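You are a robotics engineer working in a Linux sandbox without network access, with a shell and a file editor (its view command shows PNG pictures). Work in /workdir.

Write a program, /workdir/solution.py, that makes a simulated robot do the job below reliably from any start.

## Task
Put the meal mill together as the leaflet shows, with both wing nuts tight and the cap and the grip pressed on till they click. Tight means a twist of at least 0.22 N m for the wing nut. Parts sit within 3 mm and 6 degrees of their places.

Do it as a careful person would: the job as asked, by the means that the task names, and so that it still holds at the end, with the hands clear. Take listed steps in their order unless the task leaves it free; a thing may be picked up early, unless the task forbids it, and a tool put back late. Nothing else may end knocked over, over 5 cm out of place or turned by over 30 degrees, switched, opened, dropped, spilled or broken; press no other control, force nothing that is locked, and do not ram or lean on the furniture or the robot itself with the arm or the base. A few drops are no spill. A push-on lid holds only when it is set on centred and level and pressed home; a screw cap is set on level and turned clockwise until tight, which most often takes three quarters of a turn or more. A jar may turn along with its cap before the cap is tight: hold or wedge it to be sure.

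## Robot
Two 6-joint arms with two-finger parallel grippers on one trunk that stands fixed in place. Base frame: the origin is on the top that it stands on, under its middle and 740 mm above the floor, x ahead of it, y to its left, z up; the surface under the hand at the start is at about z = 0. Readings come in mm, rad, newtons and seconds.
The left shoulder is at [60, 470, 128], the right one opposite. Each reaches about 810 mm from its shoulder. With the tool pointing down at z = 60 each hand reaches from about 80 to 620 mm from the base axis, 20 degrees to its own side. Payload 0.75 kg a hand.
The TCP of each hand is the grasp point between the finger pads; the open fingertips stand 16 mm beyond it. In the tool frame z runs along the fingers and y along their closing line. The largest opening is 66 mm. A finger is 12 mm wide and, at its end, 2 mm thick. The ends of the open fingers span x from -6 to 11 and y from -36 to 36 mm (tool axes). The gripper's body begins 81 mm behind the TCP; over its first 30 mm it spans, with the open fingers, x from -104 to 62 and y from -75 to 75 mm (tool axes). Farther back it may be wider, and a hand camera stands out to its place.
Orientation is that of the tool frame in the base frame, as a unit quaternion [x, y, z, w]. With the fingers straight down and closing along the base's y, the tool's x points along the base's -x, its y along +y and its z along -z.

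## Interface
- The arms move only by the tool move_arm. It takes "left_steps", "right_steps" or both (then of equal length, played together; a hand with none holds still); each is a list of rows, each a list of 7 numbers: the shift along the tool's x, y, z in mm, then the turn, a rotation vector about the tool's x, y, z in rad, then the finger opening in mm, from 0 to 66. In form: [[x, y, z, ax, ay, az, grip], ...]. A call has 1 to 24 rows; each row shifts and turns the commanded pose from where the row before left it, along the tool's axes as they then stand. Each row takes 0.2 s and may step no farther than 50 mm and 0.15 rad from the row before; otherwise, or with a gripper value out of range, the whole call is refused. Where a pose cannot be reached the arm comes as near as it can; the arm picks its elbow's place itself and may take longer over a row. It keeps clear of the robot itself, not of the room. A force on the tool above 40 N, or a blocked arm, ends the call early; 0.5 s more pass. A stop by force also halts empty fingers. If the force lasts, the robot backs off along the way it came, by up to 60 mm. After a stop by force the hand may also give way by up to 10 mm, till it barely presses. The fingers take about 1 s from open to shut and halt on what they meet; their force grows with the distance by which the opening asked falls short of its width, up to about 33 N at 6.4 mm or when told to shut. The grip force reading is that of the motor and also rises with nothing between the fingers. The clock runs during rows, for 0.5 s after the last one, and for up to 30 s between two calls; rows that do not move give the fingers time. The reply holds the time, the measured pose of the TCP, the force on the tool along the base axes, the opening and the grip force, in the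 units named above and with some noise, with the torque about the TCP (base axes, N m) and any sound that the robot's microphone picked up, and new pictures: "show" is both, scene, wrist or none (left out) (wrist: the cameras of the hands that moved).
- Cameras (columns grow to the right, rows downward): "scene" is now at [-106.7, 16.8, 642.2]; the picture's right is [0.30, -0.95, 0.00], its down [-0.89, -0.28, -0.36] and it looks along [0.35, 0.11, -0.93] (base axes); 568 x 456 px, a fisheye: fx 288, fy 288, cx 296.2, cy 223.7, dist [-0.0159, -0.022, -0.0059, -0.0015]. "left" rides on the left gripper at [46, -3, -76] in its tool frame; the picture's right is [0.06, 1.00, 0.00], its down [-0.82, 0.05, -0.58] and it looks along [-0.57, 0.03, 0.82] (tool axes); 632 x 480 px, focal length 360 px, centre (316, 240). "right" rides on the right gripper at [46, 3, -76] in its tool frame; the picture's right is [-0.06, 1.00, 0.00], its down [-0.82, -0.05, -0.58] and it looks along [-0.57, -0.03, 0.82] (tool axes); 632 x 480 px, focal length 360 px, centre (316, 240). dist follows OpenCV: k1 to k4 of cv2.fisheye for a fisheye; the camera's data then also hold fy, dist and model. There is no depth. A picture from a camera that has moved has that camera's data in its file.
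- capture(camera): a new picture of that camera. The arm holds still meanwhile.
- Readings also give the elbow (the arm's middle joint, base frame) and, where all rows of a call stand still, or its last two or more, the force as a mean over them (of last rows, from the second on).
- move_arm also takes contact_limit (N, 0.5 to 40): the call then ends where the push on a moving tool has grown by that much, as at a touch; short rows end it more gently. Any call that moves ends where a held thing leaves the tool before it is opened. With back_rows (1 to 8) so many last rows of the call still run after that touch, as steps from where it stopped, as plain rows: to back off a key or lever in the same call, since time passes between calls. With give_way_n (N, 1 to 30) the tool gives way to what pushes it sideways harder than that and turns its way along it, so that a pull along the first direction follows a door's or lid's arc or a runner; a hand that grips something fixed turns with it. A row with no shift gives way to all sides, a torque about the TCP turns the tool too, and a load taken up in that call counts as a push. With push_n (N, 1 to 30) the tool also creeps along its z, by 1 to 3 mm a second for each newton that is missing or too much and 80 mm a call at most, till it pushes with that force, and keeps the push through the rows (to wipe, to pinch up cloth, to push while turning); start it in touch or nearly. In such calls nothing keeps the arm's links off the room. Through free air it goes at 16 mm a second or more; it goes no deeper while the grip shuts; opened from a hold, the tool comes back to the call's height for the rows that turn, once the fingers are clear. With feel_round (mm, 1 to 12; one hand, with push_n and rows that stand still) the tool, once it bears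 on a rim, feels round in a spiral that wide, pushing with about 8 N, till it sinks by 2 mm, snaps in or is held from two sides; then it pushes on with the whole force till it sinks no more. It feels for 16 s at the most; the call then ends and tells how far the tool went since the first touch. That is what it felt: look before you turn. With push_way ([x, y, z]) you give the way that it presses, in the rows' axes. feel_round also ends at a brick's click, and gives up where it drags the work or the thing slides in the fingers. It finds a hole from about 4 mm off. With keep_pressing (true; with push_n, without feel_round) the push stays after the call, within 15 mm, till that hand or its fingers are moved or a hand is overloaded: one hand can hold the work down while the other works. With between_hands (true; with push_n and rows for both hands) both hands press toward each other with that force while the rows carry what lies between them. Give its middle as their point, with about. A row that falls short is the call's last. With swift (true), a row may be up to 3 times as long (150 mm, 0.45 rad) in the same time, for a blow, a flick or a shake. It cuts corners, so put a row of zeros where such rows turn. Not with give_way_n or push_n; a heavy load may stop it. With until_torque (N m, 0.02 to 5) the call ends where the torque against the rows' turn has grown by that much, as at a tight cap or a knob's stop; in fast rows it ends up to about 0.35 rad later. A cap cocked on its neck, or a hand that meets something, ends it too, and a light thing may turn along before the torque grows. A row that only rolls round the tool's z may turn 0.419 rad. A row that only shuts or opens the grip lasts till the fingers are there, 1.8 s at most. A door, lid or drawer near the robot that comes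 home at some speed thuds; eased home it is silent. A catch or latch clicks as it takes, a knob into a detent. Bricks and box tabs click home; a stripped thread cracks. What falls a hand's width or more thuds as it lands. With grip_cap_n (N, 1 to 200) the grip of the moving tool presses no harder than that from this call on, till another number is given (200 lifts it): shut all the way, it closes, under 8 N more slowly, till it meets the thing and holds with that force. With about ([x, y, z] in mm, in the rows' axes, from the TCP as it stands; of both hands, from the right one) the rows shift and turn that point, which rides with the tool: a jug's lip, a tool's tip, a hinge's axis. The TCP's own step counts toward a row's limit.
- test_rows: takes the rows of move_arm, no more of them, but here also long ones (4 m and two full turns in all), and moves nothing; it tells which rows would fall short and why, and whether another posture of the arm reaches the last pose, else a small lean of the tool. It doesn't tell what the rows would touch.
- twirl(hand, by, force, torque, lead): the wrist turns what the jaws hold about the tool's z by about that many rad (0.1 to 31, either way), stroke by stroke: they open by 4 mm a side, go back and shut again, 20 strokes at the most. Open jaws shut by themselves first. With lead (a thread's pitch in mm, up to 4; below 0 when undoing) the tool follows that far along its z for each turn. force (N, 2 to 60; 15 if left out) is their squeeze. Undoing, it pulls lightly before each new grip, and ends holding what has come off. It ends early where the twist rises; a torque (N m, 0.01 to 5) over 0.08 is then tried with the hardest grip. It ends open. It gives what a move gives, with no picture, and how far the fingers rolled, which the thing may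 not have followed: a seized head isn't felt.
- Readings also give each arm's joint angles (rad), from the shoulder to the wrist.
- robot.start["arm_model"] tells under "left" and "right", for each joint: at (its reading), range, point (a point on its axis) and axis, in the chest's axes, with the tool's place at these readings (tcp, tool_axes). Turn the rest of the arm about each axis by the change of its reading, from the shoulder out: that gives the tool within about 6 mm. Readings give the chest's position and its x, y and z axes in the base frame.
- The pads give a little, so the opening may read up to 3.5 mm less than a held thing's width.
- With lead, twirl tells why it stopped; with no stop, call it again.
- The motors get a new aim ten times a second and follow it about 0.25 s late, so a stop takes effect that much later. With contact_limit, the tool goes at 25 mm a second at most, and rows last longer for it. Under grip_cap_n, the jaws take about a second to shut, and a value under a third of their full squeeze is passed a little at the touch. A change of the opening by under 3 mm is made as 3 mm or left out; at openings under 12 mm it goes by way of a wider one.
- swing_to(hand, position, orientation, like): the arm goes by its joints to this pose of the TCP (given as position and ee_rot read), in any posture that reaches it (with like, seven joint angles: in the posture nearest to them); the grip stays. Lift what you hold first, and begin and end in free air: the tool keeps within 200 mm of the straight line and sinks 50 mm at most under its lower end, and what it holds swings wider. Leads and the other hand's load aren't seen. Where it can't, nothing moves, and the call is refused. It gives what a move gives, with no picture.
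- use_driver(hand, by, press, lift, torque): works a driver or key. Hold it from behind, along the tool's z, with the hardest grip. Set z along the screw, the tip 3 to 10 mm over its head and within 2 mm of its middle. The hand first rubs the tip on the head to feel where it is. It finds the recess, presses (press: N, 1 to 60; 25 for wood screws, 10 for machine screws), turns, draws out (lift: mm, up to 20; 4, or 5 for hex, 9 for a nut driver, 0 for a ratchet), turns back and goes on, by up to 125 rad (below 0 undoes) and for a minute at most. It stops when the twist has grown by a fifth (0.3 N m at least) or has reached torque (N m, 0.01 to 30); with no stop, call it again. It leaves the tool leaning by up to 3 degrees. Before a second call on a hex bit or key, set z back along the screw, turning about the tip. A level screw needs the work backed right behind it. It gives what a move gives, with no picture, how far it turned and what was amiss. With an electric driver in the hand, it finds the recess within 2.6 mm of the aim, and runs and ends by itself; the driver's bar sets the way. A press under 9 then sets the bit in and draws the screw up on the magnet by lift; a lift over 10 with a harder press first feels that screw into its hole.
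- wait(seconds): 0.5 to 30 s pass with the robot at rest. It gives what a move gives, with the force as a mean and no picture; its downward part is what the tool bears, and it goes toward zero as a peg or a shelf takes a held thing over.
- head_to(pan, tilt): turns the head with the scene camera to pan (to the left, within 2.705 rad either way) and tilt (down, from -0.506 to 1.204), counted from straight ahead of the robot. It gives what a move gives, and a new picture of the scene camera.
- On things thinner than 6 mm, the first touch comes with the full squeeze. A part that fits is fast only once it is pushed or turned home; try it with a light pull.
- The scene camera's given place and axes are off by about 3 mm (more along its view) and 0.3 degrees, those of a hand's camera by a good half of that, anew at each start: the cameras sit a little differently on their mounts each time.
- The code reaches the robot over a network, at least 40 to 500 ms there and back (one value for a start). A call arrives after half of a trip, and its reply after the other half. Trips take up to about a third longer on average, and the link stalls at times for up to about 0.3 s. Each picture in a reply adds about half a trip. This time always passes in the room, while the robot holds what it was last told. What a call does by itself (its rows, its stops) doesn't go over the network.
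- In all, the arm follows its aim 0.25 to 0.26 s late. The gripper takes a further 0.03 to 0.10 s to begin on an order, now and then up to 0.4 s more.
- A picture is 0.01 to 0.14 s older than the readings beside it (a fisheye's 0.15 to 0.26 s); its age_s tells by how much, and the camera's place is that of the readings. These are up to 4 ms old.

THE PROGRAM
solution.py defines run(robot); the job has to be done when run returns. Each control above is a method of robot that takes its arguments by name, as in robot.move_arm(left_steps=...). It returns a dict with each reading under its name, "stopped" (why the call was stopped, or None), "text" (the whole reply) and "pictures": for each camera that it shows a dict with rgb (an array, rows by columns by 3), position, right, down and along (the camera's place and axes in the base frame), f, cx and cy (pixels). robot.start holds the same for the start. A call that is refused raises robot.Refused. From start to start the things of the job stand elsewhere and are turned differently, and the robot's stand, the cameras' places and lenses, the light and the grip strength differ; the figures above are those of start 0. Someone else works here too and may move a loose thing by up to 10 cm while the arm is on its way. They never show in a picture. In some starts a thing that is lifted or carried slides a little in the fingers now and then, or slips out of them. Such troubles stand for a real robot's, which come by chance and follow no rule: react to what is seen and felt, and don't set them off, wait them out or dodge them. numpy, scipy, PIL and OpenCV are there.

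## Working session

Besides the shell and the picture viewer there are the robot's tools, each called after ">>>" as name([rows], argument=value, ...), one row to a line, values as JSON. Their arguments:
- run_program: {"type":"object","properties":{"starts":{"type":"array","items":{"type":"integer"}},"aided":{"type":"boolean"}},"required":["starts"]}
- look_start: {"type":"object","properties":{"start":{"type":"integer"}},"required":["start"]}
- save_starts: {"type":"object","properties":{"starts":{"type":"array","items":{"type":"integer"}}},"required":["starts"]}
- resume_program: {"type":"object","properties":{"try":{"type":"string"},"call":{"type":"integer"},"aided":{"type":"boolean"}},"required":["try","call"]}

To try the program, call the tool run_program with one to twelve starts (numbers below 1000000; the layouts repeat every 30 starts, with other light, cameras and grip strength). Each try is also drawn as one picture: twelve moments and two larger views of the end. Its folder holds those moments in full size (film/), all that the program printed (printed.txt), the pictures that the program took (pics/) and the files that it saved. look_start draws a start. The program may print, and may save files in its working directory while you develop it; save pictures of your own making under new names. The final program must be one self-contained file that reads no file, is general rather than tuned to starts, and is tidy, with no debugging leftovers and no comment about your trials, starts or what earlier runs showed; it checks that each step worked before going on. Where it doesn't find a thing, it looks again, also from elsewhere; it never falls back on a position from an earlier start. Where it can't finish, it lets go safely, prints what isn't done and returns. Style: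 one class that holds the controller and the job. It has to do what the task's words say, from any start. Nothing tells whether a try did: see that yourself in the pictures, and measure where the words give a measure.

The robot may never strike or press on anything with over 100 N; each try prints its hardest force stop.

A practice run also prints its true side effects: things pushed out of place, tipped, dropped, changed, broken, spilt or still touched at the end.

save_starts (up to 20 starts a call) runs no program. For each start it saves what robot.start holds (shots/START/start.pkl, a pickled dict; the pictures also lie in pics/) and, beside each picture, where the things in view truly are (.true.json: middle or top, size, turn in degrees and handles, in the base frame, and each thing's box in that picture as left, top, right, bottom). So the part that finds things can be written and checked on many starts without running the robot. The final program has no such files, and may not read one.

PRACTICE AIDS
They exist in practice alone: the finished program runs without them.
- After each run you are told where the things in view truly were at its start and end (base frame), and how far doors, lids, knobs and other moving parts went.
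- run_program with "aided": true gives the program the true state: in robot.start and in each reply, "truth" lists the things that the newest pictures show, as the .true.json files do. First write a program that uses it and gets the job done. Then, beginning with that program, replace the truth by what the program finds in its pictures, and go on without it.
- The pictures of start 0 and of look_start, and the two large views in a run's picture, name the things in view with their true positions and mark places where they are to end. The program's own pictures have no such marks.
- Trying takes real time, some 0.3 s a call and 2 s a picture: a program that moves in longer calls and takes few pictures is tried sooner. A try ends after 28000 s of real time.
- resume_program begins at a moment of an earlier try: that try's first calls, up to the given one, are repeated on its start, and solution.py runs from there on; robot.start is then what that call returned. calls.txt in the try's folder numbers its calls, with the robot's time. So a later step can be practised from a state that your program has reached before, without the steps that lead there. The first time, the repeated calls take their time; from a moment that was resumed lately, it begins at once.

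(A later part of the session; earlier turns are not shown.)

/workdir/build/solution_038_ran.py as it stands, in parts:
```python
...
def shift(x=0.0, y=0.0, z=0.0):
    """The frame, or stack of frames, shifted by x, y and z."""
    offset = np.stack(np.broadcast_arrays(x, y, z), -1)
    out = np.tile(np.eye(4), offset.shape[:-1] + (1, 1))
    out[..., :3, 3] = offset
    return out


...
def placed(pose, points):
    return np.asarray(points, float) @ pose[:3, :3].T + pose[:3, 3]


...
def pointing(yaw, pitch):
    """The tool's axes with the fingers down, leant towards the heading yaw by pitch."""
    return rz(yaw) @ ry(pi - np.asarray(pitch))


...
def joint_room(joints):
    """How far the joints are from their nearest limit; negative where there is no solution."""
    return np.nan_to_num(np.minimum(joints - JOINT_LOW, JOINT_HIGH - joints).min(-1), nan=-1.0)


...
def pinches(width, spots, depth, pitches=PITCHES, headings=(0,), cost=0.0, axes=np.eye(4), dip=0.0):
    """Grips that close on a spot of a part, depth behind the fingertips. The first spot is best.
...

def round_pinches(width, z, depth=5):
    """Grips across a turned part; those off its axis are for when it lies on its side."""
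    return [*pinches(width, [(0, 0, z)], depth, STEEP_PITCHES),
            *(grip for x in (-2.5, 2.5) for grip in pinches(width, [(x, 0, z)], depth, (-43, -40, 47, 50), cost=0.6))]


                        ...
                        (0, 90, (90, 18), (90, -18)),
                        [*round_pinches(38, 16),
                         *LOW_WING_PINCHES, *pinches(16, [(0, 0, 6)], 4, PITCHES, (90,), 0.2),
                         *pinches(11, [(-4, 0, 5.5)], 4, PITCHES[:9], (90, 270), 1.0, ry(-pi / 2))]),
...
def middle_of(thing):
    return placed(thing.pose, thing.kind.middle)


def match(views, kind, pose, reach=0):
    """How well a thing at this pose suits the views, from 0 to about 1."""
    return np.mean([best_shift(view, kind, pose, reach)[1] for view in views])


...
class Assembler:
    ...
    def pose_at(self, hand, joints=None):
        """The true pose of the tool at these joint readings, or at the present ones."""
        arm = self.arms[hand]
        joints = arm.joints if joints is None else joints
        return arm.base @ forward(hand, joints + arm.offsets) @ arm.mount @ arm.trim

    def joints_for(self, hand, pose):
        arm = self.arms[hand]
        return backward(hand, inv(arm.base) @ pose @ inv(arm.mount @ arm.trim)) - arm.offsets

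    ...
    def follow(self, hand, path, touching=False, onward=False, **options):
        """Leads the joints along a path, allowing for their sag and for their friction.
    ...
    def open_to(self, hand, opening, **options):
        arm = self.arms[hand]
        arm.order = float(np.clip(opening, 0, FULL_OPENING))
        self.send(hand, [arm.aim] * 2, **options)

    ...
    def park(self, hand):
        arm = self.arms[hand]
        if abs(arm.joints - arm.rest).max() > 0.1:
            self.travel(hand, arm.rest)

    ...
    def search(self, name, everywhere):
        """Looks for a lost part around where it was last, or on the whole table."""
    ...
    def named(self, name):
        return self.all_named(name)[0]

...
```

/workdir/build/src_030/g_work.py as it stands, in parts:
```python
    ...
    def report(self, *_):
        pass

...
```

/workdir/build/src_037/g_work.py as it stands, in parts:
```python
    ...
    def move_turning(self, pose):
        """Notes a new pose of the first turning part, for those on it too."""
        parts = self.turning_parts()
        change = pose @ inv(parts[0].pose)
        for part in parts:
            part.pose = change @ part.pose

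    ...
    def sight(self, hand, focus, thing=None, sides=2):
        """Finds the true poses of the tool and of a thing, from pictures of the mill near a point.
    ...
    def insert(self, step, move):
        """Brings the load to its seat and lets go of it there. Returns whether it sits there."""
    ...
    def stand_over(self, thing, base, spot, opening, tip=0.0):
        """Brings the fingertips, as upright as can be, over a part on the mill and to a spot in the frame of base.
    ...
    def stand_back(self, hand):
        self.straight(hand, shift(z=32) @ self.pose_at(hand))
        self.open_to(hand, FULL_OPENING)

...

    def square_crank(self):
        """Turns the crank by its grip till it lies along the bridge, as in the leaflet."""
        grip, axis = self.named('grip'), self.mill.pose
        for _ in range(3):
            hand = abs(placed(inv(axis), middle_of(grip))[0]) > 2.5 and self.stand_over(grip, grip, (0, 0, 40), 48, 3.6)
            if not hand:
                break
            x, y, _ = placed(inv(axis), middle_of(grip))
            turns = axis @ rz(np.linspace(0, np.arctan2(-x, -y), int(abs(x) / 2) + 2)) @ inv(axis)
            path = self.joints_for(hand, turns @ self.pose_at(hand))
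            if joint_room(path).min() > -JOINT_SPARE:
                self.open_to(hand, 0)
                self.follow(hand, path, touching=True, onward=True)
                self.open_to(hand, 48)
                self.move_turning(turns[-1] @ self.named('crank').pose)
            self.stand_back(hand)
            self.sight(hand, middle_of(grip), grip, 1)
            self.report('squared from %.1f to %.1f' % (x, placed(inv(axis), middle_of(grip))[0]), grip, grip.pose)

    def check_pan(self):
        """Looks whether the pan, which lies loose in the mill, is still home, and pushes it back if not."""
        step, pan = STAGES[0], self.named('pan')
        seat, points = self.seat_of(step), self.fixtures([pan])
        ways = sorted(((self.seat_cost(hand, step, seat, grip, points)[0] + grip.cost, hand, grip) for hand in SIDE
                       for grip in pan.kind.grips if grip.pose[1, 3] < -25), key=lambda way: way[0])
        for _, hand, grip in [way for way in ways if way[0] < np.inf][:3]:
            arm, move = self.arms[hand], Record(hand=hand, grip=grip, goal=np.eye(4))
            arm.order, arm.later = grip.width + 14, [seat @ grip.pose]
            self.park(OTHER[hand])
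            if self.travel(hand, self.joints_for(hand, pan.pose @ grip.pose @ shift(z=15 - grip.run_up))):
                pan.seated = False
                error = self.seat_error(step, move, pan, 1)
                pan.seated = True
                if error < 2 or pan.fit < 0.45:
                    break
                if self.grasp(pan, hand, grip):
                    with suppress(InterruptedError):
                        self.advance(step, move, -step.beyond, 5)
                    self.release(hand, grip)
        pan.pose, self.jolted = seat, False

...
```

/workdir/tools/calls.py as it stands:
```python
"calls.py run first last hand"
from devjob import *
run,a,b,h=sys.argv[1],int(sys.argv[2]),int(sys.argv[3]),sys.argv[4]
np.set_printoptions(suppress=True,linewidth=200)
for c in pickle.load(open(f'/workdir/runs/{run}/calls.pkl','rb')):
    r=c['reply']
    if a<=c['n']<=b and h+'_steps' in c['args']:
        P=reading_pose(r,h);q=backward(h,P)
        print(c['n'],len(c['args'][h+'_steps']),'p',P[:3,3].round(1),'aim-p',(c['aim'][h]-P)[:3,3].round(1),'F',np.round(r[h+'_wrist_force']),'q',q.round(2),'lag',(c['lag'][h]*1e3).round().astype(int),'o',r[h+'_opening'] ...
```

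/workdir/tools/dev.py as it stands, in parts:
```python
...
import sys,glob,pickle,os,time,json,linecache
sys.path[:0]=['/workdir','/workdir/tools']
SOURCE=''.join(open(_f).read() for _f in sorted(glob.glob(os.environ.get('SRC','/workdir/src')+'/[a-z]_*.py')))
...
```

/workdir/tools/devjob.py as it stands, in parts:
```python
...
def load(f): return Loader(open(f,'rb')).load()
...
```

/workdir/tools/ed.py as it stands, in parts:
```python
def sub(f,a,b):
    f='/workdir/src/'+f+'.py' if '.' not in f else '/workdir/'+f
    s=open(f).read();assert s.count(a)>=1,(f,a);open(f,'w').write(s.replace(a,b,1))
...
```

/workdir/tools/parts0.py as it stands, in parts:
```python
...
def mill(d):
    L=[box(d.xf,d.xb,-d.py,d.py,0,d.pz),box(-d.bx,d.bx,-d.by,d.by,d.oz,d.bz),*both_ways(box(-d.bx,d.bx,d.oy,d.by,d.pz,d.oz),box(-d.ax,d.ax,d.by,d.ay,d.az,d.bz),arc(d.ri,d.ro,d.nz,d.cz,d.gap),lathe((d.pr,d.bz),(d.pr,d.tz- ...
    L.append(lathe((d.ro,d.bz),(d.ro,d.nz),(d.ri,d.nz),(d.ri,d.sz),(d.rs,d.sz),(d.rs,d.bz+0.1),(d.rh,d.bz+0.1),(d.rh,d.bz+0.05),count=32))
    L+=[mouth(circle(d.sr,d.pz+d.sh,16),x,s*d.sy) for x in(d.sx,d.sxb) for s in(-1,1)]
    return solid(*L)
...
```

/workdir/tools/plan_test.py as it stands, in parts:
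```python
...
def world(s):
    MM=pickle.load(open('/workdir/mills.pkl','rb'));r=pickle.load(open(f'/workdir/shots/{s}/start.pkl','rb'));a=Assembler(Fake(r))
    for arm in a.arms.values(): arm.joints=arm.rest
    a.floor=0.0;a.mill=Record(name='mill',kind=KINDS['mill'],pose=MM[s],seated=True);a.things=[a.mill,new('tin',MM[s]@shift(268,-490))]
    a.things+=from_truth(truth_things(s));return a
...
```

>>> run_program(starts=[73,43,103,133], aided=true)

```text
start 73: the program ran to its end; ended at 266 s after 94 calls; force stops 0; side effects: none; picture: runs/039_start73/film.png
truly, at the start (base frame, mm): meal pan middle [221.0, -137.0, 17.0], turned 151.0 degrees; mill shaft middle [255.0, 280.0, 104.0], turned -68.0 degrees; cone burr middle [444.0, 59.0, 17.0], turned 110.0 degrees; ring burr middle [89.0, -261.0, 14.0], turned -173.0 degrees; feed worm middle [187.0, -368.0, 16.0], turned -160.0 degrees; hopper middle [419.0, 265.0, 33.0], turned -100.0 degrees; spacer middle [162.0, 387.0, 10.0], turned 41.0 degrees; spacer middle [166.0, 255.0, 10.0], turned 75.0 degrees; bridge middle [522.0, -163.0, 17.0], turned -53.0 degrees; bush middle [532.0, 52.0, 11.0], turned -67.0 degrees; setting ring middle [450.0, -321.0, 7.0], turned 50.0 degrees; crank middle [329.0, -138.0, 23.0], turned -88.0 degrees; wing nut middle [455.0, 488.0, 8.0], turned 13.0 degrees; wing nut middle [273.0, 83.0, 16.0], turned -63.0 degrees; crank grip middle [386.0, 480.0, 15.0], turned -90.0 degrees; shaft cap middle [303.0, -290.0, 10.0], turned 49.0 degrees
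truly, at the end (base frame, mm): meal pan middle [221.0, -137.0, 17.0], turned 151.0 degrees; mill shaft middle [255.0, 280.0, 104.0], turned -68.0 degrees; cone burr middle [444.0, 59.0, 17.0], turned 110.0 degrees; ring burr middle [89.0, -261.0, 14.0], turned -173.0 degrees; feed worm middle [187.0, -368.0, 16.0], turned -160.0 degrees; hopper middle [419.0, 265.0, 33.0], turned -100.0 degrees; spacer middle [162.0, 387.0, 10.0], turned 41.0 degrees; spacer middle [166.0, 255.0, 10.0], turned 75.0 degrees; bridge middle [522.0, -163.0, 17.0], turned -53.0 degrees; bush middle [532.0, 52.0, 11.0], turned -67.0 degrees; setting ring middle [450.0, -321.0, 7.0], turned 50.0 degrees; crank middle [329.0, -138.0, 23.0], turned -88.0 degrees; wing nut middle [455.0, 488.0, 8.0], turned 13.0 degrees; wing nut middle [219.0, 170.0, 11.0], turned 90.0 degrees; crank grip middle [386.0, 480.0, 15.0], turned -90.0 degrees; shaft cap middle [303.0, -290.0, 10.0], turned 49.0 degrees

start 43: the program ran to its end; ended at 266 s after 99 calls; force stops 0; side effects: none; picture: runs/039_start43/film.png
truly, at the start (base frame, mm): meal pan middle [221.0, -137.0, 17.0], turned 151.0 degrees; mill shaft middle [255.0, 280.0, 104.0], turned -68.0 degrees; cone burr middle [444.0, 59.0, 17.0], turned 110.0 degrees; ring burr middle [89.0, -261.0, 14.0], turned -173.0 degrees; feed worm middle [187.0, -368.0, 16.0], turned -160.0 degrees; hopper middle [419.0, 265.0, 33.0], turned -100.0 degrees; spacer middle [162.0, 387.0, 10.0], turned 41.0 degrees; spacer middle [166.0, 255.0, 10.0], turned 75.0 degrees; bridge middle [522.0, -163.0, 17.0], turned -53.0 degrees; bush middle [532.0, 52.0, 11.0], turned -67.0 degrees; setting ring middle [450.0, -321.0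, 7.0], turned 50.0 degrees; crank middle [329.0, -138.0, 23.0], turned -88.0 degrees; wing nut middle [455.0, 488.0, 8.0], turned 13.0 degrees; wing nut middle [273.0, 83.0, 16.0], turned -63.0 degrees; crank grip middle [386.0, 480.0, 15.0], turned -90.0 degrees; shaft cap middle [303.0, -290.0, 10.0], turned 49.0 degrees
truly, at the end (base frame, mm): meal pan middle [221.0, -137.0, 17.0], turned 151.0 degrees; mill shaft middle [255.0, 280.0, 104.0], turned -68.0 degrees; cone burr middle [444.0, 59.0, 17.0], turned 110.0 degrees; ring burr middle [89.0, -261.0, 14.0], turned -173.0 degrees; feed worm middle [187.0, -368.0, 16.0], turned -160.0 degrees; hopper middle [419.0, 265.0, 33.0], turned -100.0 degrees; spacer middle [162.0, 387.0, 10.0], turned 41.0 degrees; spacer middle [166.0, 255.0, 10.0], turned 75.0 degrees; bridge middle [522.0, -163.0, 17.0], turned -53.0 degrees; bush middle [532.0, 52.0, 11.0], turned -67.0 degrees; setting ring middle [450.0, -321.0, 7.0], turned 50.0 degrees; crank middle [329.0, -138.0, 23.0], turned -88.0 degrees; wing nut middle [455.0, 488.0, 8.0], turned 13.0 degrees; wing nut middle [218.0, 169.0, 11.0], turned 90.0 degrees; crank grip middle [386.0, 480.0, 15.0], turned -90.0 degrees; shaft cap middle [303.0, -290.0, 10.0], turned 49.0 degrees

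start 103: the program ran to its end; ended at 271 s after 100 calls; force stops 0; side effects: none; picture: runs/039_start103/film.png
truly, at the start (base frame, mm): meal pan middle [221.0, -137.0, 17.0], turned 151.0 degrees; mill shaft middle [255.0, 280.0, 104.0], turned -68.0 degrees; cone burr middle [444.0, 59.0, 17.0], turned 110.0 degrees; ring burr middle [89.0, -261.0, 14.0], turned -173.0 degrees; feed worm middle [187.0, -368.0, 16.0], turned -160.0 degrees; hopper middle [419.0, 265.0, 33.0], turned -100.0 degrees; spacer middle [162.0, 387.0, 10.0], turned 41.0 degrees; spacer middle [166.0, 255.0, 10.0], turned 75.0 degrees; bridge middle [522.0, -163.0, 17.0], turned -53.0 degrees; bush middle [532.0, 52.0, 11.0], turned -67.0 degrees; setting ring middle [450.0, -321.0, 7.0], turned 50.0 degrees; crank middle [329.0, -138.0, 23.0], turned -88.0 degrees; wing nut middle [455.0, 488.0, 8.0], turned 13.0 degrees; wing nut middle [273.0, 83.0, 16.0], turned -63.0 degrees; crank grip middle [387.0, 480.0, 15.0], turned -90.0 degrees; shaft cap middle [302.0, -290.0, 10.0], turned 49.0 degrees
truly, at the end (base frame, mm): meal pan middle [221.0, -137.0, 17.0], turned 151.0 degrees; mill shaft middle [255.0, 280.0, 104.0], turned -68.0 degrees; cone burr middle [444.0, 59.0, 17.0], turned 110.0 degrees; ring burr middle [89.0, -261.0, 14.0], turned -173.0 degrees; feed worm middle [187.0, -368.0, 16.0], turned -160.0 degrees; hopper middle [419.0, 265.0, 33.0], turned -100.0 degrees; spacer middle [162.0, 387.0, 10.0], turned 41.0 degrees; spacer middle [166.0, 255.0, 10.0], turned 75.0 degrees; bridge middle [522.0, -163.0, 17.0], turned -53.0 degrees; bush middle [532.0, 52.0, 11.0], turned -67.0 degrees; setting ring middle [450.0, -321.0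, 7.0], turned 50.0 degrees; crank middle [329.0, -138.0, 23.0], turned -88.0 degrees; wing nut middle [455.0, 488.0, 8.0], turned 13.0 degrees; wing nut middle [219.0, 170.0, 11.0], turned 91.0 degrees; crank grip middle [387.0, 480.0, 15.0], turned -90.0 degrees; shaft cap middle [302.0, -290.0, 10.0], turned 49.0 degrees

start 133: the program ran to its end; ended at 288 s after 103 calls; force stops 0; side effects: none; picture: runs/039_start133/film.png
truly, at the start (base frame, mm): meal pan middle [221.0, -137.0, 17.0], turned 151.0 degrees; mill shaft middle [255.0, 280.0, 104.0], turned -68.0 degrees; cone burr middle [444.0, 59.0, 17.0], turned 110.0 degrees; ring burr middle [89.0, -261.0, 14.0], turned -173.0 degrees; feed worm middle [187.0, -368.0, 16.0], turned -160.0 degrees; hopper middle [419.0, 265.0, 33.0], turned -100.0 degrees; spacer middle [162.0, 387.0, 10.0], turned 41.0 degrees; spacer middle [166.0, 255.0, 10.0], turned 75.0 degrees; bridge middle [522.0, -163.0, 17.0], turned -53.0 degrees; bush middle [532.0, 52.0, 11.0], turned -67.0 degrees; setting ring middle [450.0, -321.0, 7.0], turned 50.0 degrees; crank middle [329.0, -138.0, 23.0], turned -88.0 degrees; wing nut middle [455.0, 488.0, 8.0], turned 13.0 degrees; wing nut middle [273.0, 83.0, 16.0], turned -63.0 degrees; crank grip middle [387.0, 480.0, 15.0], turned -90.0 degrees; shaft cap middle [302.0, -290.0, 10.0], turned 49.0 degrees
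truly, at the end (base frame, mm): meal pan middle [221.0, -137.0, 17.0], turned 151.0 degrees; mill shaft middle [255.0, 280.0, 104.0], turned -68.0 degrees; cone burr middle [444.0, 59.0, 17.0], turned 110.0 degrees; ring burr middle [89.0, -261.0, 14.0], turned -173.0 degrees; feed worm middle [187.0, -368.0, 16.0], turned -160.0 degrees; hopper middle [419.0, 265.0, 33.0], turned -100.0 degrees; spacer middle [162.0, 387.0, 10.0], turned 41.0 degrees; spacer middle [166.0, 255.0, 10.0], turned 75.0 degrees; bridge middle [522.0, -163.0, 17.0], turned -53.0 degrees; bush middle [532.0, 52.0, 11.0], turned -67.0 degrees; setting ring middle [450.0, -321.0, 7.0], turned 50.0 degrees; crank middle [329.0, -138.0, 23.0], turned -88.0 degrees; wing nut middle [455.0, 488.0, 8.0], turned 13.0 degrees; wing nut middle [218.0, 170.0, 11.0], turned 91.0 degrees; crank grip middle [387.0, 480.0, 15.0], turned -90.0 degrees; shaft cap middle [302.0, -290.0, 10.0], turned 49.0 degrees
```

```bash
cd /workdir; for s in 73 43 103 133; do echo == $s; grep -A14 "misplaced" runs/039_start$s/log.txt | head -12 | cut -c1-190; done; sed -n 76,95p runs/039_start73/calls.txt | tr '\n' ';'; python tools/calls.py 039_start73 80 92 left 2>&1 | cut -c1-220; python - <<'E'
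import json
for f in ('/workdir/runs/038_start73/pics/110_left.json',):
    print(json.load(open(f)))
E
ls runs/039_start73/pics | grep png | sort -n | tail -6
```

```text
== 73
  misplaced ['wing nut']
    75 inspect wing nut       d=[-0.7 -0.8 -0.1] r=[-0.  -0.   0.8] fit 0.78 sc 0.68 open [66.0, 66.0] [73, 75]
  plan wing nut left pitch 47 final False moves 1 drop 0 to [223. 169.   0.] 0.4s
    80 pre-grasp              d=[ 0.4  1.  -1.1] r=[ 0.  -0.   0.2] fit 0.84 sc 0.74 open [66.0, 66.0] [80]
    82 grasp                  d=[-1.1  0.9  0.4] r=[-0.1 -0.1 -0. ] fit 0.00 sc 0.00 open [66.0, 66.0] 
    85 in hand                d=[ 1.  -0.8 -0.8] r=[-0.9 -0.   0.1] fit 0.80 sc 0.74 open [37.1, 66.0] [85]
    90 set down               d=[ 0.5 -0.3 -0.5] r=[ 0.1 -0.   0.3] fit 0.89 sc 0.74 open [37.1, 66.0] [88]
  misplaced []
CHECKPOINT 0 call 92 real 266 (robot 179) clock 256
CHECKPOINT end call 94 real 271 (robot 184) clock 266
== 43
  misplaced ['wing nut']
    79 inspect wing nut       d=[-1.5  0.1 -0.1] r=[-0.  -0.  -0.4] fit 0.84 sc 0.70 open [66.0, 66.0] [77, 79]
  plan wing nut left pitch 47 final False moves 1 drop 0 to [224. 169.   0.] 0.5s
    84 pre-grasp              d=[ 0.4  0.1 -0.8] r=[ 0.  -0.   0.9] fit 0.75 sc 0.72 open [66.0, 66.0] [84]
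    86 grasp                  d=[ 0.1 -0.3 -0.3] r=[-0.2  0.  -0.1] fit 0.00 sc 0.00 open [66.0, 66.0] 
    89 in hand                d=[ 1.5  0.5 -1.8] r=[-0.1 -0.2  0. ] fit 0.85 sc 0.72 open [37.0, 66.0] [89]
    94 set down               d=[-0.  -0.4 -0.4] r=[-0.1 -0.2 -0.1] fit 0.93 sc 0.72 open [37.0, 66.0] [92]
  misplaced []
CHECKPOINT 0 call 96 real 291 (robot 180) clock 256
CHECKPOINT end call 99 real 297 (robot 186) clock 266
== 103
  misplaced ['wing nut']
    79 inspect wing nut       d=[-1.  -0.7  7.9] r=[-0.  -0.  -0.6] fit 0.71 sc 0.63 open [66.0, 66.0] [77, 79]
  plan wing nut left pitch 47 final False moves 1 drop 0 to [224. 169.   0.] 0.4s
    84 pre-grasp              d=[-0.1  0.9 -0.8] r=[0.  0.  0.2] fit 0.80 sc 0.69 open [66.0, 66.0] [84]
    87 grasp                  d=[-0.2  0.5  0.3] r=[ 0.1  0.3 -0.1] fit 0.00 sc 0.00 open [66.0, 66.0] 
    90 in hand                d=[ 2.   0.8 -0.8] r=[-0.2  0.3 -0.2] fit 0.67 sc 0.69 open [36.9, 66.0] [90]
    95 set down               d=[ 0.5 -0.4 -0.5] r=[-0.2 -0.  -0.3] fit 0.87 sc 0.69 open [36.9, 66.0] [93]
  misplaced []
CHECKPOINT 0 call 97 real 289 (robot 183) clock 261
CHECKPOINT end call 100 real 295 (robot 188) clock 271
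== 133
  misplaced ['wing nut']
    82 inspect wing nut       d=[-1.5 -0.2 -0.1] r=[ 0.  -0.   0.6] fit 0.80 sc 0.69 open [66.0, 66.0] [80, 82]
  plan wing nut left pitch 47 final False moves 1 drop 0 to [224. 170.   0.] 1.0s
    87 pre-grasp              d=[ 0.7  0.4 -0.9] r=[ 0. -0.  0.] fit 0.88 sc 0.79 open [66.0, 66.0] [87]
    90 grasp                  d=[ 0.5 -0.3 -0.3] r=[-0.1 -0.2  0.3] fit 0.00 sc 0.00 open [66.0, 66.0] 
    93 in hand                d=[ 1.2  0.4 -2.5] r=[-1.3  2.7 -0.2] fit 0.88 sc 0.79 open [36.8, 66.0] [93]
    98 set down               d=[-0.1 -0.1 -0.2] r=[ 0.1  0.  -0.1] fit 0.90 sc 0.79 open [36.8, 66.0] [96]
  misplaced []
CHECKPOINT 0 call 100 real 288 (robot 194) clock 277
CHECKPOINT end call 103 real 295 (robot 200) clock 288
76 226.2 s move_arm;77 231.7 s move_arm;78 234.2 s move_arm;79 235.4 s move_arm;80 235.6 s capture;81 237.2 s move_arm;82 238.6 s move_arm;83 240.1 s move_arm;84 241.9 s move_arm;85 242.1 s capture;86 248.1 s move_arm;87 250.0 s move_arm;88 250.1 s capture;89 252.1 s move_arm;90 253.5 s move_arm;91 254.8 s move_arm;92 256.2 s move_arm;93 262.2 s move_arm;94 265.5 s move_arm;81 4 p [254.6  75.7  39.9] aim-p [-10.7  -6.8  21.3] F [ 0. -1.  2.] q [ 1.42  0.58  1.56 -0.73  1.38 -1.04] lag [  1 -22   4  -5   1   5] o 66.0 
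82 4 p [261.7  79.9  31.6] aim-p [-4.1 -2.6 12.3] F [-0. -2.  3.] q [ 1.4   0.59  1.58 -0.74  1.35 -1.03] lag [ -1 -20   0  -4   3   1] o 66.0 
83 2 p [262.3  80.8  30.2] aim-p [ 3.3 -0.1  4.9] F [-0. -0.  1.] q [ 1.4   0.59  1.59 -0.75  1.35 -1.03] lag [ -3 -16  -6  -4   4   1] o 37.1 
84 6 p [262.3  83.3  62.2] aim-p [  3.3  -2.6 -27.1] F [ 0. -3. -3.] q [ 1.4   0.54  1.56 -0.73  1.42 -1.09] lag [ -3 -16  -6  -4   4   1] o 37.1 
86 24 p [222.7 156.4  76.1] aim-p [ 42.8 -78.    2.9] F [ 1. -6. -2.] q [ 1.52  0.17  2.14 -0.95  1.14  1.6 ] lag [ -3 -21  -8  -4  -1  -1] o 37.1 
87 6 p [214.9 175.1  73.2] aim-p [  7.1 -19.6  11. ] F [ 1. -7. -3.] q [ 1.55  0.1   2.26 -0.99  1.08  2.12] lag [ -3 -21  -8  -4  -1  -1] o 37.1 
89 5 p [214.7 175.   43.1] aim-p [-0.7 -1.7 38.1] F [ 1. -1.  2.] q [ 1.55  0.19  2.28 -1.05  1.03  2.22] lag [  1 -17  -5  -3   4  -1] o 37.1 
90 4 p [214.5 174.6  31.9] aim-p [-1.4 -1.  13.2] F [0. 1. 1.] q [ 1.55  0.22  2.28 -1.06  1.01  2.25] lag [  1 -15  -6  -1   5  -8] o 37.1 
91 2 p [214.2 174.4  31.3] aim-p [-1.  -0.6  2.8] F [-0. -2.  3.] q [ 1.55  0.22  2.28 -1.06  1.01  2.25] lag [  1 -15  -6  -1   5  -8] o 46.9 
92 4 p [184.5 174.2  58.3] aim-p [ 28.7  -0.4 -24.2] F [ 1.  1. -5.] q [ 1.65  0.15  2.26 -0.95  1.12  2.18] lag [  1 -15  -6  -1   5  -8] o 46.9 
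{'position': [224.0, 56.3, 145.4], 'right': [0.4377, -0.8985, -0.0323], 'down': [-0.8911, -0.4286, -0.149], 'along': [0.12, 0.0941, -0.9883], 'f': 360.4, 'cx': 316.0, 'cy': 240.0, 'age_s': 0.077}
089_right.png
094_left.png
096_left.png
102_left.png
108_left.png
111_left.png
```

```bash
cd /workdir; cat runs/039_start73/pics/102_left.json; echo; python - <<'E'
import cv2,numpy as np
fs=['038_start73/pics/110_left','039_start73/pics/102_left','039_start73/pics/108_left','038_start73/pics/102_left','039_start73/pics/094_left','038_start73/pics/104_left']
ims=[cv2.imread('/workdir/runs/%s.png'%f) for f in fs]
cv2.imwrite('/workdir/view/a.png',cv2.resize(np.vstack([np.hstack(ims[:3]),np.hstack(ims[3:])]),None,fx=0.8,fy=0.8,interpolation=cv2.INTER_AREA))
E
sed -n 82,95p runs/038_start73/calls.txt | tr '\n' ';'; for f in 102 104; do cat runs/038_start73/pics/${f}_left.json; echo; done; for f in 094 096; do cat runs/039_start73/pics/${f}_left.json; echo; done
```

```text
{"position": [223.6, 55.1, 144.9], "right": [0.4412, -0.8968, -0.0328], "down": [-0.8891, -0.4319, -0.1515], "along": [0.1217, 0.096, -0.9879], "f": 360.4, "cx": 316.0, "cy": 240.0, "age_s": 0.086}
82 243.5 s move_arm;83 249.0 s move_arm;84 251.8 s move_arm;85 253.1 s move_arm;86 253.2 s capture;87 254.8 s move_arm;88 256.1 s move_arm;89 258.0 s move_arm;90 259.6 s move_arm;91 261.1 s move_arm;92 267.1 s move_arm;93 271.5 s move_arm;94 271.6 s capture;95 272.7 s swing_to;{"position": [225.8, 82.0, 199.1], "right": [0.0241, 0.9993, 0.0254], "down": [0.9717, -0.0294, 0.2343], "along": [0.2348, 0.019, -0.9718], "f": 360.4, "cx": 316.0, "cy": 240.0, "age_s": 0.087}
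{"position": [187.3, -78.6, 173.5], "right": [-0.8617, 0.5059, 0.0387], "down": [0.3536, 0.5443, 0.7608], "along": [0.3637, 0.6693, -0.6479], "f": 360.4, "cx": 316.0, "cy": 240.0, "age_s": 0.077}
{"position": [225.0, 80.3, 213.2], "right": [0.0181, 0.9998, 0.0083], "down": [0.9689, -0.0196, 0.2467], "along": [0.2468, 0.0036, -0.9691], "f": 360.4, "cx": 316.0, "cy": 240.0, "age_s": 0.103}
{"position": [189.0, -78.0, 179.6], "right": [-0.8596, 0.5087, 0.0491], "down": [0.3604, 0.5352, 0.764], "along": [0.3624, 0.6744, -0.6434], "f": 360.4, "cx": 316.0, "cy": 240.0, "age_s": 0.102}
```

View /workdir/view/a.png

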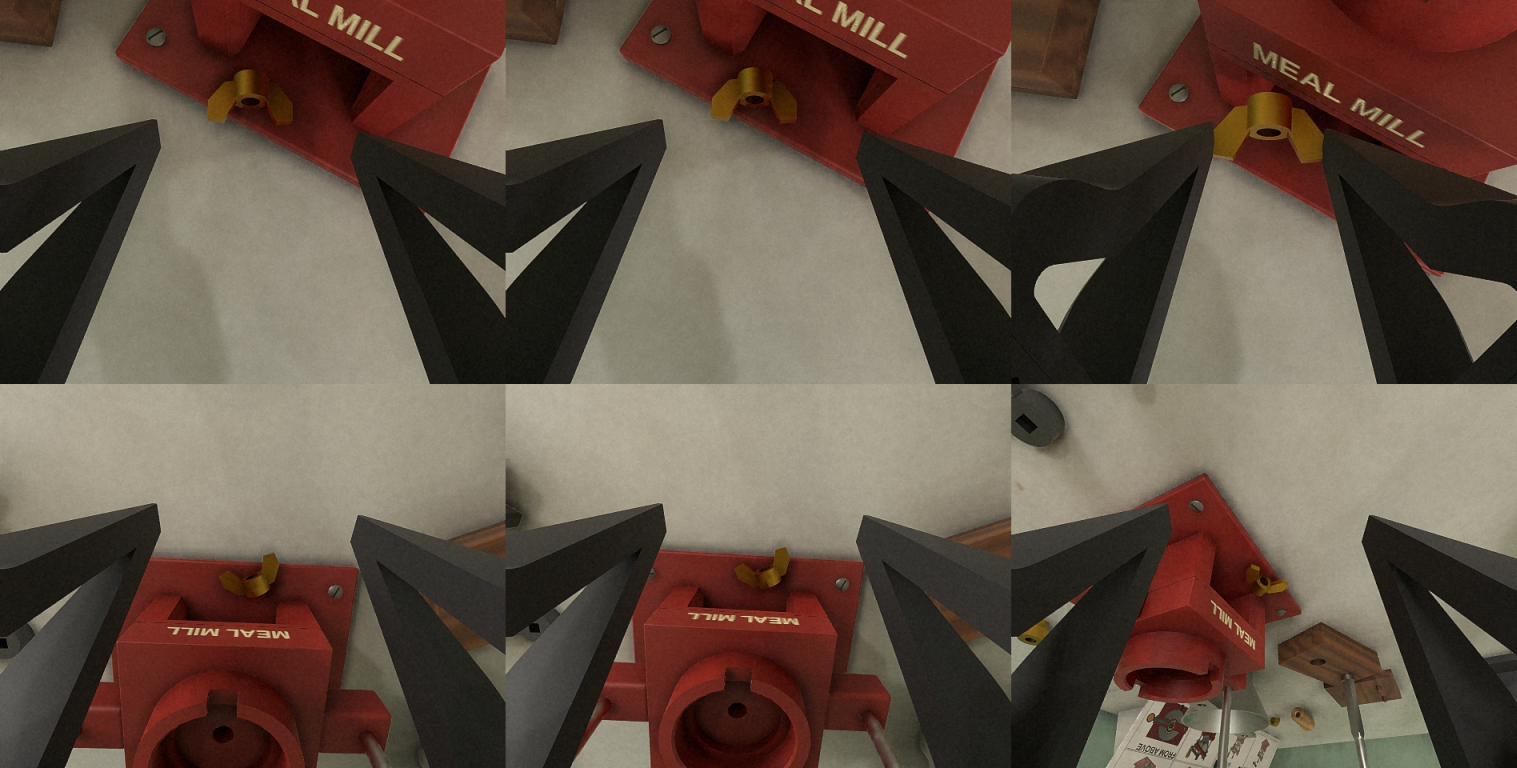

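```bash
cd /workdir; python - <<'E'
import glob,re,collections
C=collections.defaultdict(lambda:[0,0,0,0]);L=[]
for f in sorted(glob.glob('runs/03[3-9]_*/log.txt')):
    cur=None
    for l in open(f):
        m=re.match(r'\s*plan (.*) (left|right) pitch (-?\d+)',l)
        if m: cur=(m[1],int(m[3]));seen=False
        elif cur and ' grasp ' in l and 'pre-' not in l and not seen: C[cur][0]+=1;seen=True;ih=False
        elif cur and 'bad width' in l: C[cur][1]+=1;L.append((f[5:-8],cur,l.split()[0],l.split()[3]))
        elif cur and 'in hand' in l:
            d=[float(x) for x in re.search(r'd=\[([^]]*)\]',l)[1].split()];r=[float(x) for x in re.search(r'r=\[([^]]*)\]',l)[1].split()]
            if max(map(abs,r))>10 or max(map(abs,d))>5: C[cur][2]+=1
for k in sorted(C):
    if k[0]=='wing nut' or C[k][1]: print(k,C[k][:3])
for x in L: print(x)
E
```

```text
('cone burr', 54) [13, 1, 0]
('ring burr', 54) [31, 1, 0]
('spacer', -12) [14, 1, 0]
('spacer', 0) [16, 1, 0]
('spacer', 12) [2, 1, 0]
('wing nut', -105) [2, 0, 0]
('wing nut', -96) [1, 0, 0]
('wing nut', -84) [15, 2, 1]
('wing nut', -78) [1, 0, 0]
('wing nut', -72) [5, 0, 0]
('wing nut', -43) [1, 1, 0]
('wing nut', -40) [2, 0, 0]
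('wing nut', -24) [1, 0, 0]
('wing nut', -12) [1, 0, 0]
('wing nut', 0) [1, 0, 0]
('wing nut', 21) [1, 0, 0]
('wing nut', 24) [1, 0, 0]
('wing nut', 45) [4, 0, 2]
('wing nut', 46) [1, 0, 0]
('wing nut', 47) [18, 4, 0]
('wing nut', 50) [19, 1, 0]
('wing nut', 54) [1, 1, 0]
('wing nut', 57) [1, 0, 0]
('wing nut', 62) [8, 0, 0]
('wing nut', 69) [1, 0, 0]
('wing nut', 72) [12, 0, 0]
('wing nut', 74) [2, 1, 0]
('wing nut', 84) [29, 4, 0]
('033_start0', ('wing nut', 47), '814', '0.0')
('033_start10', ('spacer', 0), '581', '0.0')
('033_start10', ('spacer', -12), '604', '0.0')
('033_start10', ('spacer', 12), '632', '0.0')
('033_start10', ('wing nut', 84), '1146', '6.8')
('033_start11', ('wing nut', -43), '1183', '0.0')
('033_start11', ('wing nut', 50), '1213', '0.0')
('033_start11', ('wing nut', 47), '1243', '0.0')
('033_start11', ('wing nut', 47), '1274', '0.0')
('033_start11', ('wing nut', 54), '1301', '0.0')
('033_start14', ('wing nut', 84), '939', '24.2')
('033_start14', ('wing nut', -84), '952', '9.5')
('033_start14', ('wing nut', 74), '965', '24.2')
('033_start14', ('wing nut', 84), '1083', '0.0')
('033_start14', ('wing nut', -84), '1125', '0.0')
('033_start19', ('cone burr', 54), '312', '0.0')
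('033_start19', ('wing nut', 84), '1031', '0.0')
('033_start21', ('ring burr', 54), '449', '9.5')
('036_start25', ('wing nut', 47), '907', '0.0')
```

```bash
cd /workdir; python - <<'E'
import sys;sys.path.insert(0,'/workdir/tools')
from ed import *
sub('b_parts','''def round_pinches(width, z, depth=5):
    """Grips across a turned part; those off its axis are for when it lies on its side."""
    return [*pinches(width, [(0, 0, z)], depth, STEEP_PITCHES),
            *(grip for x in (-2.5, 2.5) for grip in pinches(width, [(x, 0, z)], depth, (-43, -40, 47, 50), cost=0.6))]
''','''def round_pinches(width, z, depth=5, dip=0.0):
    """Grips across a turned part; those off its axis, which may dip, are for when it lies on its side."""
    return [*pinches(width, [(0, 0, z)], depth, STEEP_PITCHES),
            *(grip for x in (-2.5, 2.5)
              for grip in pinches(width, [(x, 0, z)], depth, (-43, -40, 47, 50), cost=0.6, dip=dip))]
''')
sub('b_parts',"[*round_pinches(38, 16),\n","[*round_pinches(38, 16, dip=4.0),\n")
s=open('/workdir/src/g_work.py').read()
i=s.index("    def square_crank(self):");j=s.index("    def check_pan(self):")
s=s[:i]+'''    def crank_error(self):
        """The angle by which the crank has to turn to lie along the bridge, as in the leaflet."""
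        x, y, _ = placed(inv(self.mill.pose), middle_of(self.named('grip')))
        return np.arctan2(-x, -y)

    def square_crank(self):
        """Turns the crank straight by its grip, each time as far as the arm can follow it."""
        grip, axis = self.named('grip'), self.mill.pose
        for _ in range(6):
            if abs(self.crank_error()) < 0.022:
                break
            hand = self.stand_over(grip, grip, (0, 0, 40), 48, 3.6)
            if not hand:
                continue
            angle = self.crank_error()
            if abs(angle) > 0.3:
                self.park(OTHER[hand])
            turns = axis @ rz(np.linspace(0, angle, int(55 * abs(angle)) + 2)) @ inv(axis)
            path = self.joints_for(hand, turns @ self.pose_at(hand))
            path = path[np.cumsum(joint_room(path) < -JOINT_SPARE) == 0]
            if len(path) > 1:
                self.open_to(hand, 0)
                self.follow(hand, path, touching=True, onward=True)
                self.open_to(hand, 48)
                self.move_turning(turns[len(path) - 1] @ self.named('crank').pose)
            self.stand_back(hand)
            self.sight(hand, middle_of(grip), grip, 1)
            self.report('squared from %.1f to %.1f' % (np.degrees(angle), np.degrees(self.crank_error())), grip, grip.pose)
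        if abs(self.crank_error()) > 0.09:
            raise RuntimeError('the crank does not lie along the bridge')

'''+s[j:]
open('/workdir/src/g_work.py','w').write(s)
E
cd tools; export OMP_NUM_THREADS=1 OPENBLAS_NUM_THREADS=1; cat > /tmp/m4.py <<'E'
import sys;sys.path.insert(0,'/workdir/tools')
from plan_test import *
a=world(0)
for mx,my in ((340,70),(340,-30),(340,-130),(340,170),(290,-80),(290,20),(340,20)):
  out=[]
  for e0 in (-120,-90,-69,-40,-15,15,40,69,90,120):
    axis=shift(mx,my);e=radians(e0);txt=''
    for r in range(8):
        if abs(e)<0.022: break
        point=placed(axis@rz(-e),(0,-115,262))
        for lean, hand in product(range(0, 41, 2), sorted(SIDE, key=lambda hand: norm(SHOULDER[hand] - point))):
            axes = pointing(np.arctan2(*(point - SHOULDER[hand])[1::-1]), radians(lean)) @ shift(-3.6, 0, -16)
            poses = shift(*point) @ shift(z=np.array([0, 32])) @ axes
            if joint_room(a.joints_for(hand, poses)).min() > 0.04: break
        else: txt+='X';break
        A=np.linspace(0,e,int(55*abs(e))+2);path=a.joints_for(hand,axis@rz(A)@inv(axis)@poses[0]);path=path[np.cumsum(joint_room(path) < -JOINT_SPARE) == 0]
        txt+='%s%d:%d '%(hand[0],lean,np.degrees(A[len(path)-1]));e-=A[len(path)-1]
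    out.append('%d[%s]'%(e0,txt.strip()))
  print(mx,my,*out)
E
python /tmp/m4.py
```

```text
340 70 -120[l14:-15 l22:-20 l28:-24 l34:-53 r16:-5] -90[l26:-21 l32:-36 r26:-32] -69[l32:-36 r26:-32] -40[r28:-40] -15[r18:-14] 15[r12:14] 40[r12:40] 69[l6:16 l14:17 r10:35] 90[l0:26 l8:15 r12:47] 120[l0:56 l8:15 r12:47]
340 -30 -120[l30:-13 l36:-14 r34:-92] -90[r32:-90] -69[r24:-69] -40[r12:-40] -15[r0:-14] 15[r0:14] 40[r0:40] 69[r0:69] 90[r4:90] 120[l6:18 r10:101]
340 -130 -120[r24:-119] -90[r18:-90] -69[r10:-69] -40[r0:-40] -15[r0:-14] 15[r0:14] 40[r0:40] 69[r0:69] 90[r0:90] 120[r0:119]
340 170 -120[l0:-21 l8:-26 l16:-71] -90[l12:-43 l18:-46] -69[l16:-69] -40[l18:-40] -15[l16:-14] 15[l8:14] 40[l0:27 l8:12] 69[l0:57 l8:11] 90[l0:79 l10:10] 120[l0:111 l10:8]
290 -80 -120[r24:-119] -90[r16:-90] -69[r8:-69] -40[r0:-40] -15[r0:-14] 15[r0:14] 40[r0:40] 69[r0:69] 90[r0:90] 120[r4:119]
290 20 -120[l16:-17 l22:-16 l28:-18 r26:-67] -90[l28:-21 r26:-68] -69[r26:-69] -40[r14:-40] -15[r2:-14] 15[r0:14] 40[r0:40] 69[r4:69] 90[l4:17 r6:72] 120[l0:40 r8:79]
340 20 -120[l22:-14 l28:-15 l34:-18 r34:-71] -90[l34:-18 r34:-71] -69[r32:-69] -40[r20:-40] -15[r10:-14] 15[r0:14] 40[r0:40] 69[r8:69] 90[l8:17 r8:72] 120[l0:33 l8:14 r8:72]
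```

```bash
cd /workdir && export OMP_NUM_THREADS=1 OPENBLAS_NUM_THREADS=1 && python tools/build.py | grep -v lathe; wc -l build/solution.py; ls build; cat cfg.json
```

```text
unused globals ['run']
no such attribute set() never used {'__init__', 'run'}
lines 2560 long []
2560 build/solution.py
solution.py
solution_038.py
solution_038_ran.py
src_029
src_030
src_031
src_032
src_032pre
src_036
src_036b
src_037
{"last":0}
```

```bash
cd /workdir && grep -n "def crank_error" -A 75 src/g_work.py
```

```text
586:    def crank_error(self):
587-        """The angle by which the crank has to turn to lie along the bridge, as in the leaflet."""
588-        x, y, _ = placed(inv(self.mill.pose), middle_of(self.named('grip')))
589-        return np.arctan2(-x, -y)
590-
591-    def square_crank(self):
592-        """Turns the crank straight by its grip, each time as far as the arm can follow it."""
593-        grip, axis = self.named('grip'), self.mill.pose
594-        for _ in range(6):
595-            if abs(self.crank_error()) < 0.022:
596-                break
597-            hand = self.stand_over(grip, grip, (0, 0, 40), 48, 3.6)
598-            if not hand:
599-                continue
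600-            angle = self.crank_error()
601-            if abs(angle) > 0.3:
602-                self.park(OTHER[hand])
603-            turns = axis @ rz(np.linspace(0, angle, int(55 * abs(angle)) + 2)) @ inv(axis)
604-            path = self.joints_for(hand, turns @ self.pose_at(hand))
605-            path = path[np.cumsum(joint_room(path) < -JOINT_SPARE) == 0]
606-            if len(path) > 1:
607-                self.open_to(hand, 0)
608-                self.follow(hand, path, touching=True, onward=True)
609-                self.open_to(hand, 48)
610-                self.move_turning(turns[len(path) - 1] @ self.named('crank').pose)
611-            self.stand_back(hand)
612-            self.sight(hand, middle_of(grip), grip, 1)
613-            self.report('squared from %.1f to %.1f' % (np.degrees(angle), np.degrees(self.crank_error())), grip, grip.pose)
614-        if abs(self.crank_error()) > 0.09:
615-            raise RuntimeError('the crank does not lie along the bridge')
616-
617-    def check_pan(self):
618-        """Looks whether the pan, which lies loose in the mill, is still home, and pushes it back if not."""
619-        step, pan = STAGES[0], self.named('pan')
620-        seat, points = self.seat_of(step), self.fixtures([pan])
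621-        ways = sorted(((self.seat_cost(hand, step, seat, grip, points)[0] + grip.cost, hand, grip) for hand in SIDE
622-                       for grip in pan.kind.grips if grip.pose[1, 3] < -25), key=lambda way: way[0])
623-        for _, hand, grip in [way for way in ways if way[0] < np.inf][:3]:
624-            arm, move = self.arms[hand], Record(hand=hand, grip=grip, goal=np.eye(4))
625-            arm.order, arm.later = grip.width + 14, [seat @ grip.pose]
626-            self.park(OTHER[hand])
627-            if self.travel(hand, self.joints_for(hand, pan.pose @ grip.pose @ shift(z=15 - grip.run_up))):
628-                pan.seated = False
629-                error = self.seat_error(step, move, pan, 1)
630-                pan.seated = True
631-                if error < 2 or pan.fit < 0.45:
632-                    break
633-                if self.grasp(pan, hand, grip):
634-                    with suppress(InterruptedError):
635-                        self.advance(step, move, -step.beyond, 5)
636-                    self.release(hand, grip)
637-        pan.pose, self.jolted = seat, False
638-
639-    # ----------------------------------------------------------------------- the job
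640-
641-    def fetch(self, step):
642-        """A loose part for a stage, just seen from near."""
643-        side, searches = np.sign(step.seat[1, 3]), 0
644-        for _ in range(12):
645-            spare = [thing for thing in self.all_named(step.name) if not thing.seated]
646-            if not spare:
647-                self.search(step.name, searches % 2 == 1)
648-                searches += 1
649-                continue
650-            thing = max(spare, key=lambda thing: side * thing.pose[1, 3])
651-            if self.inspect(thing):
652-                return thing
653-        raise RuntimeError(f'the {step.name} is not to be found')
654-
655-    def handle(self, thing, step=None, depth=0):
656-        """Makes one move with a part, or with one that is in its way.
657-
658-        Returns whether the part has come to its seat or, without a stage, to a free spot.
659-        """
660-        move = self.plan(thing, step)
661-        if move is None:
```

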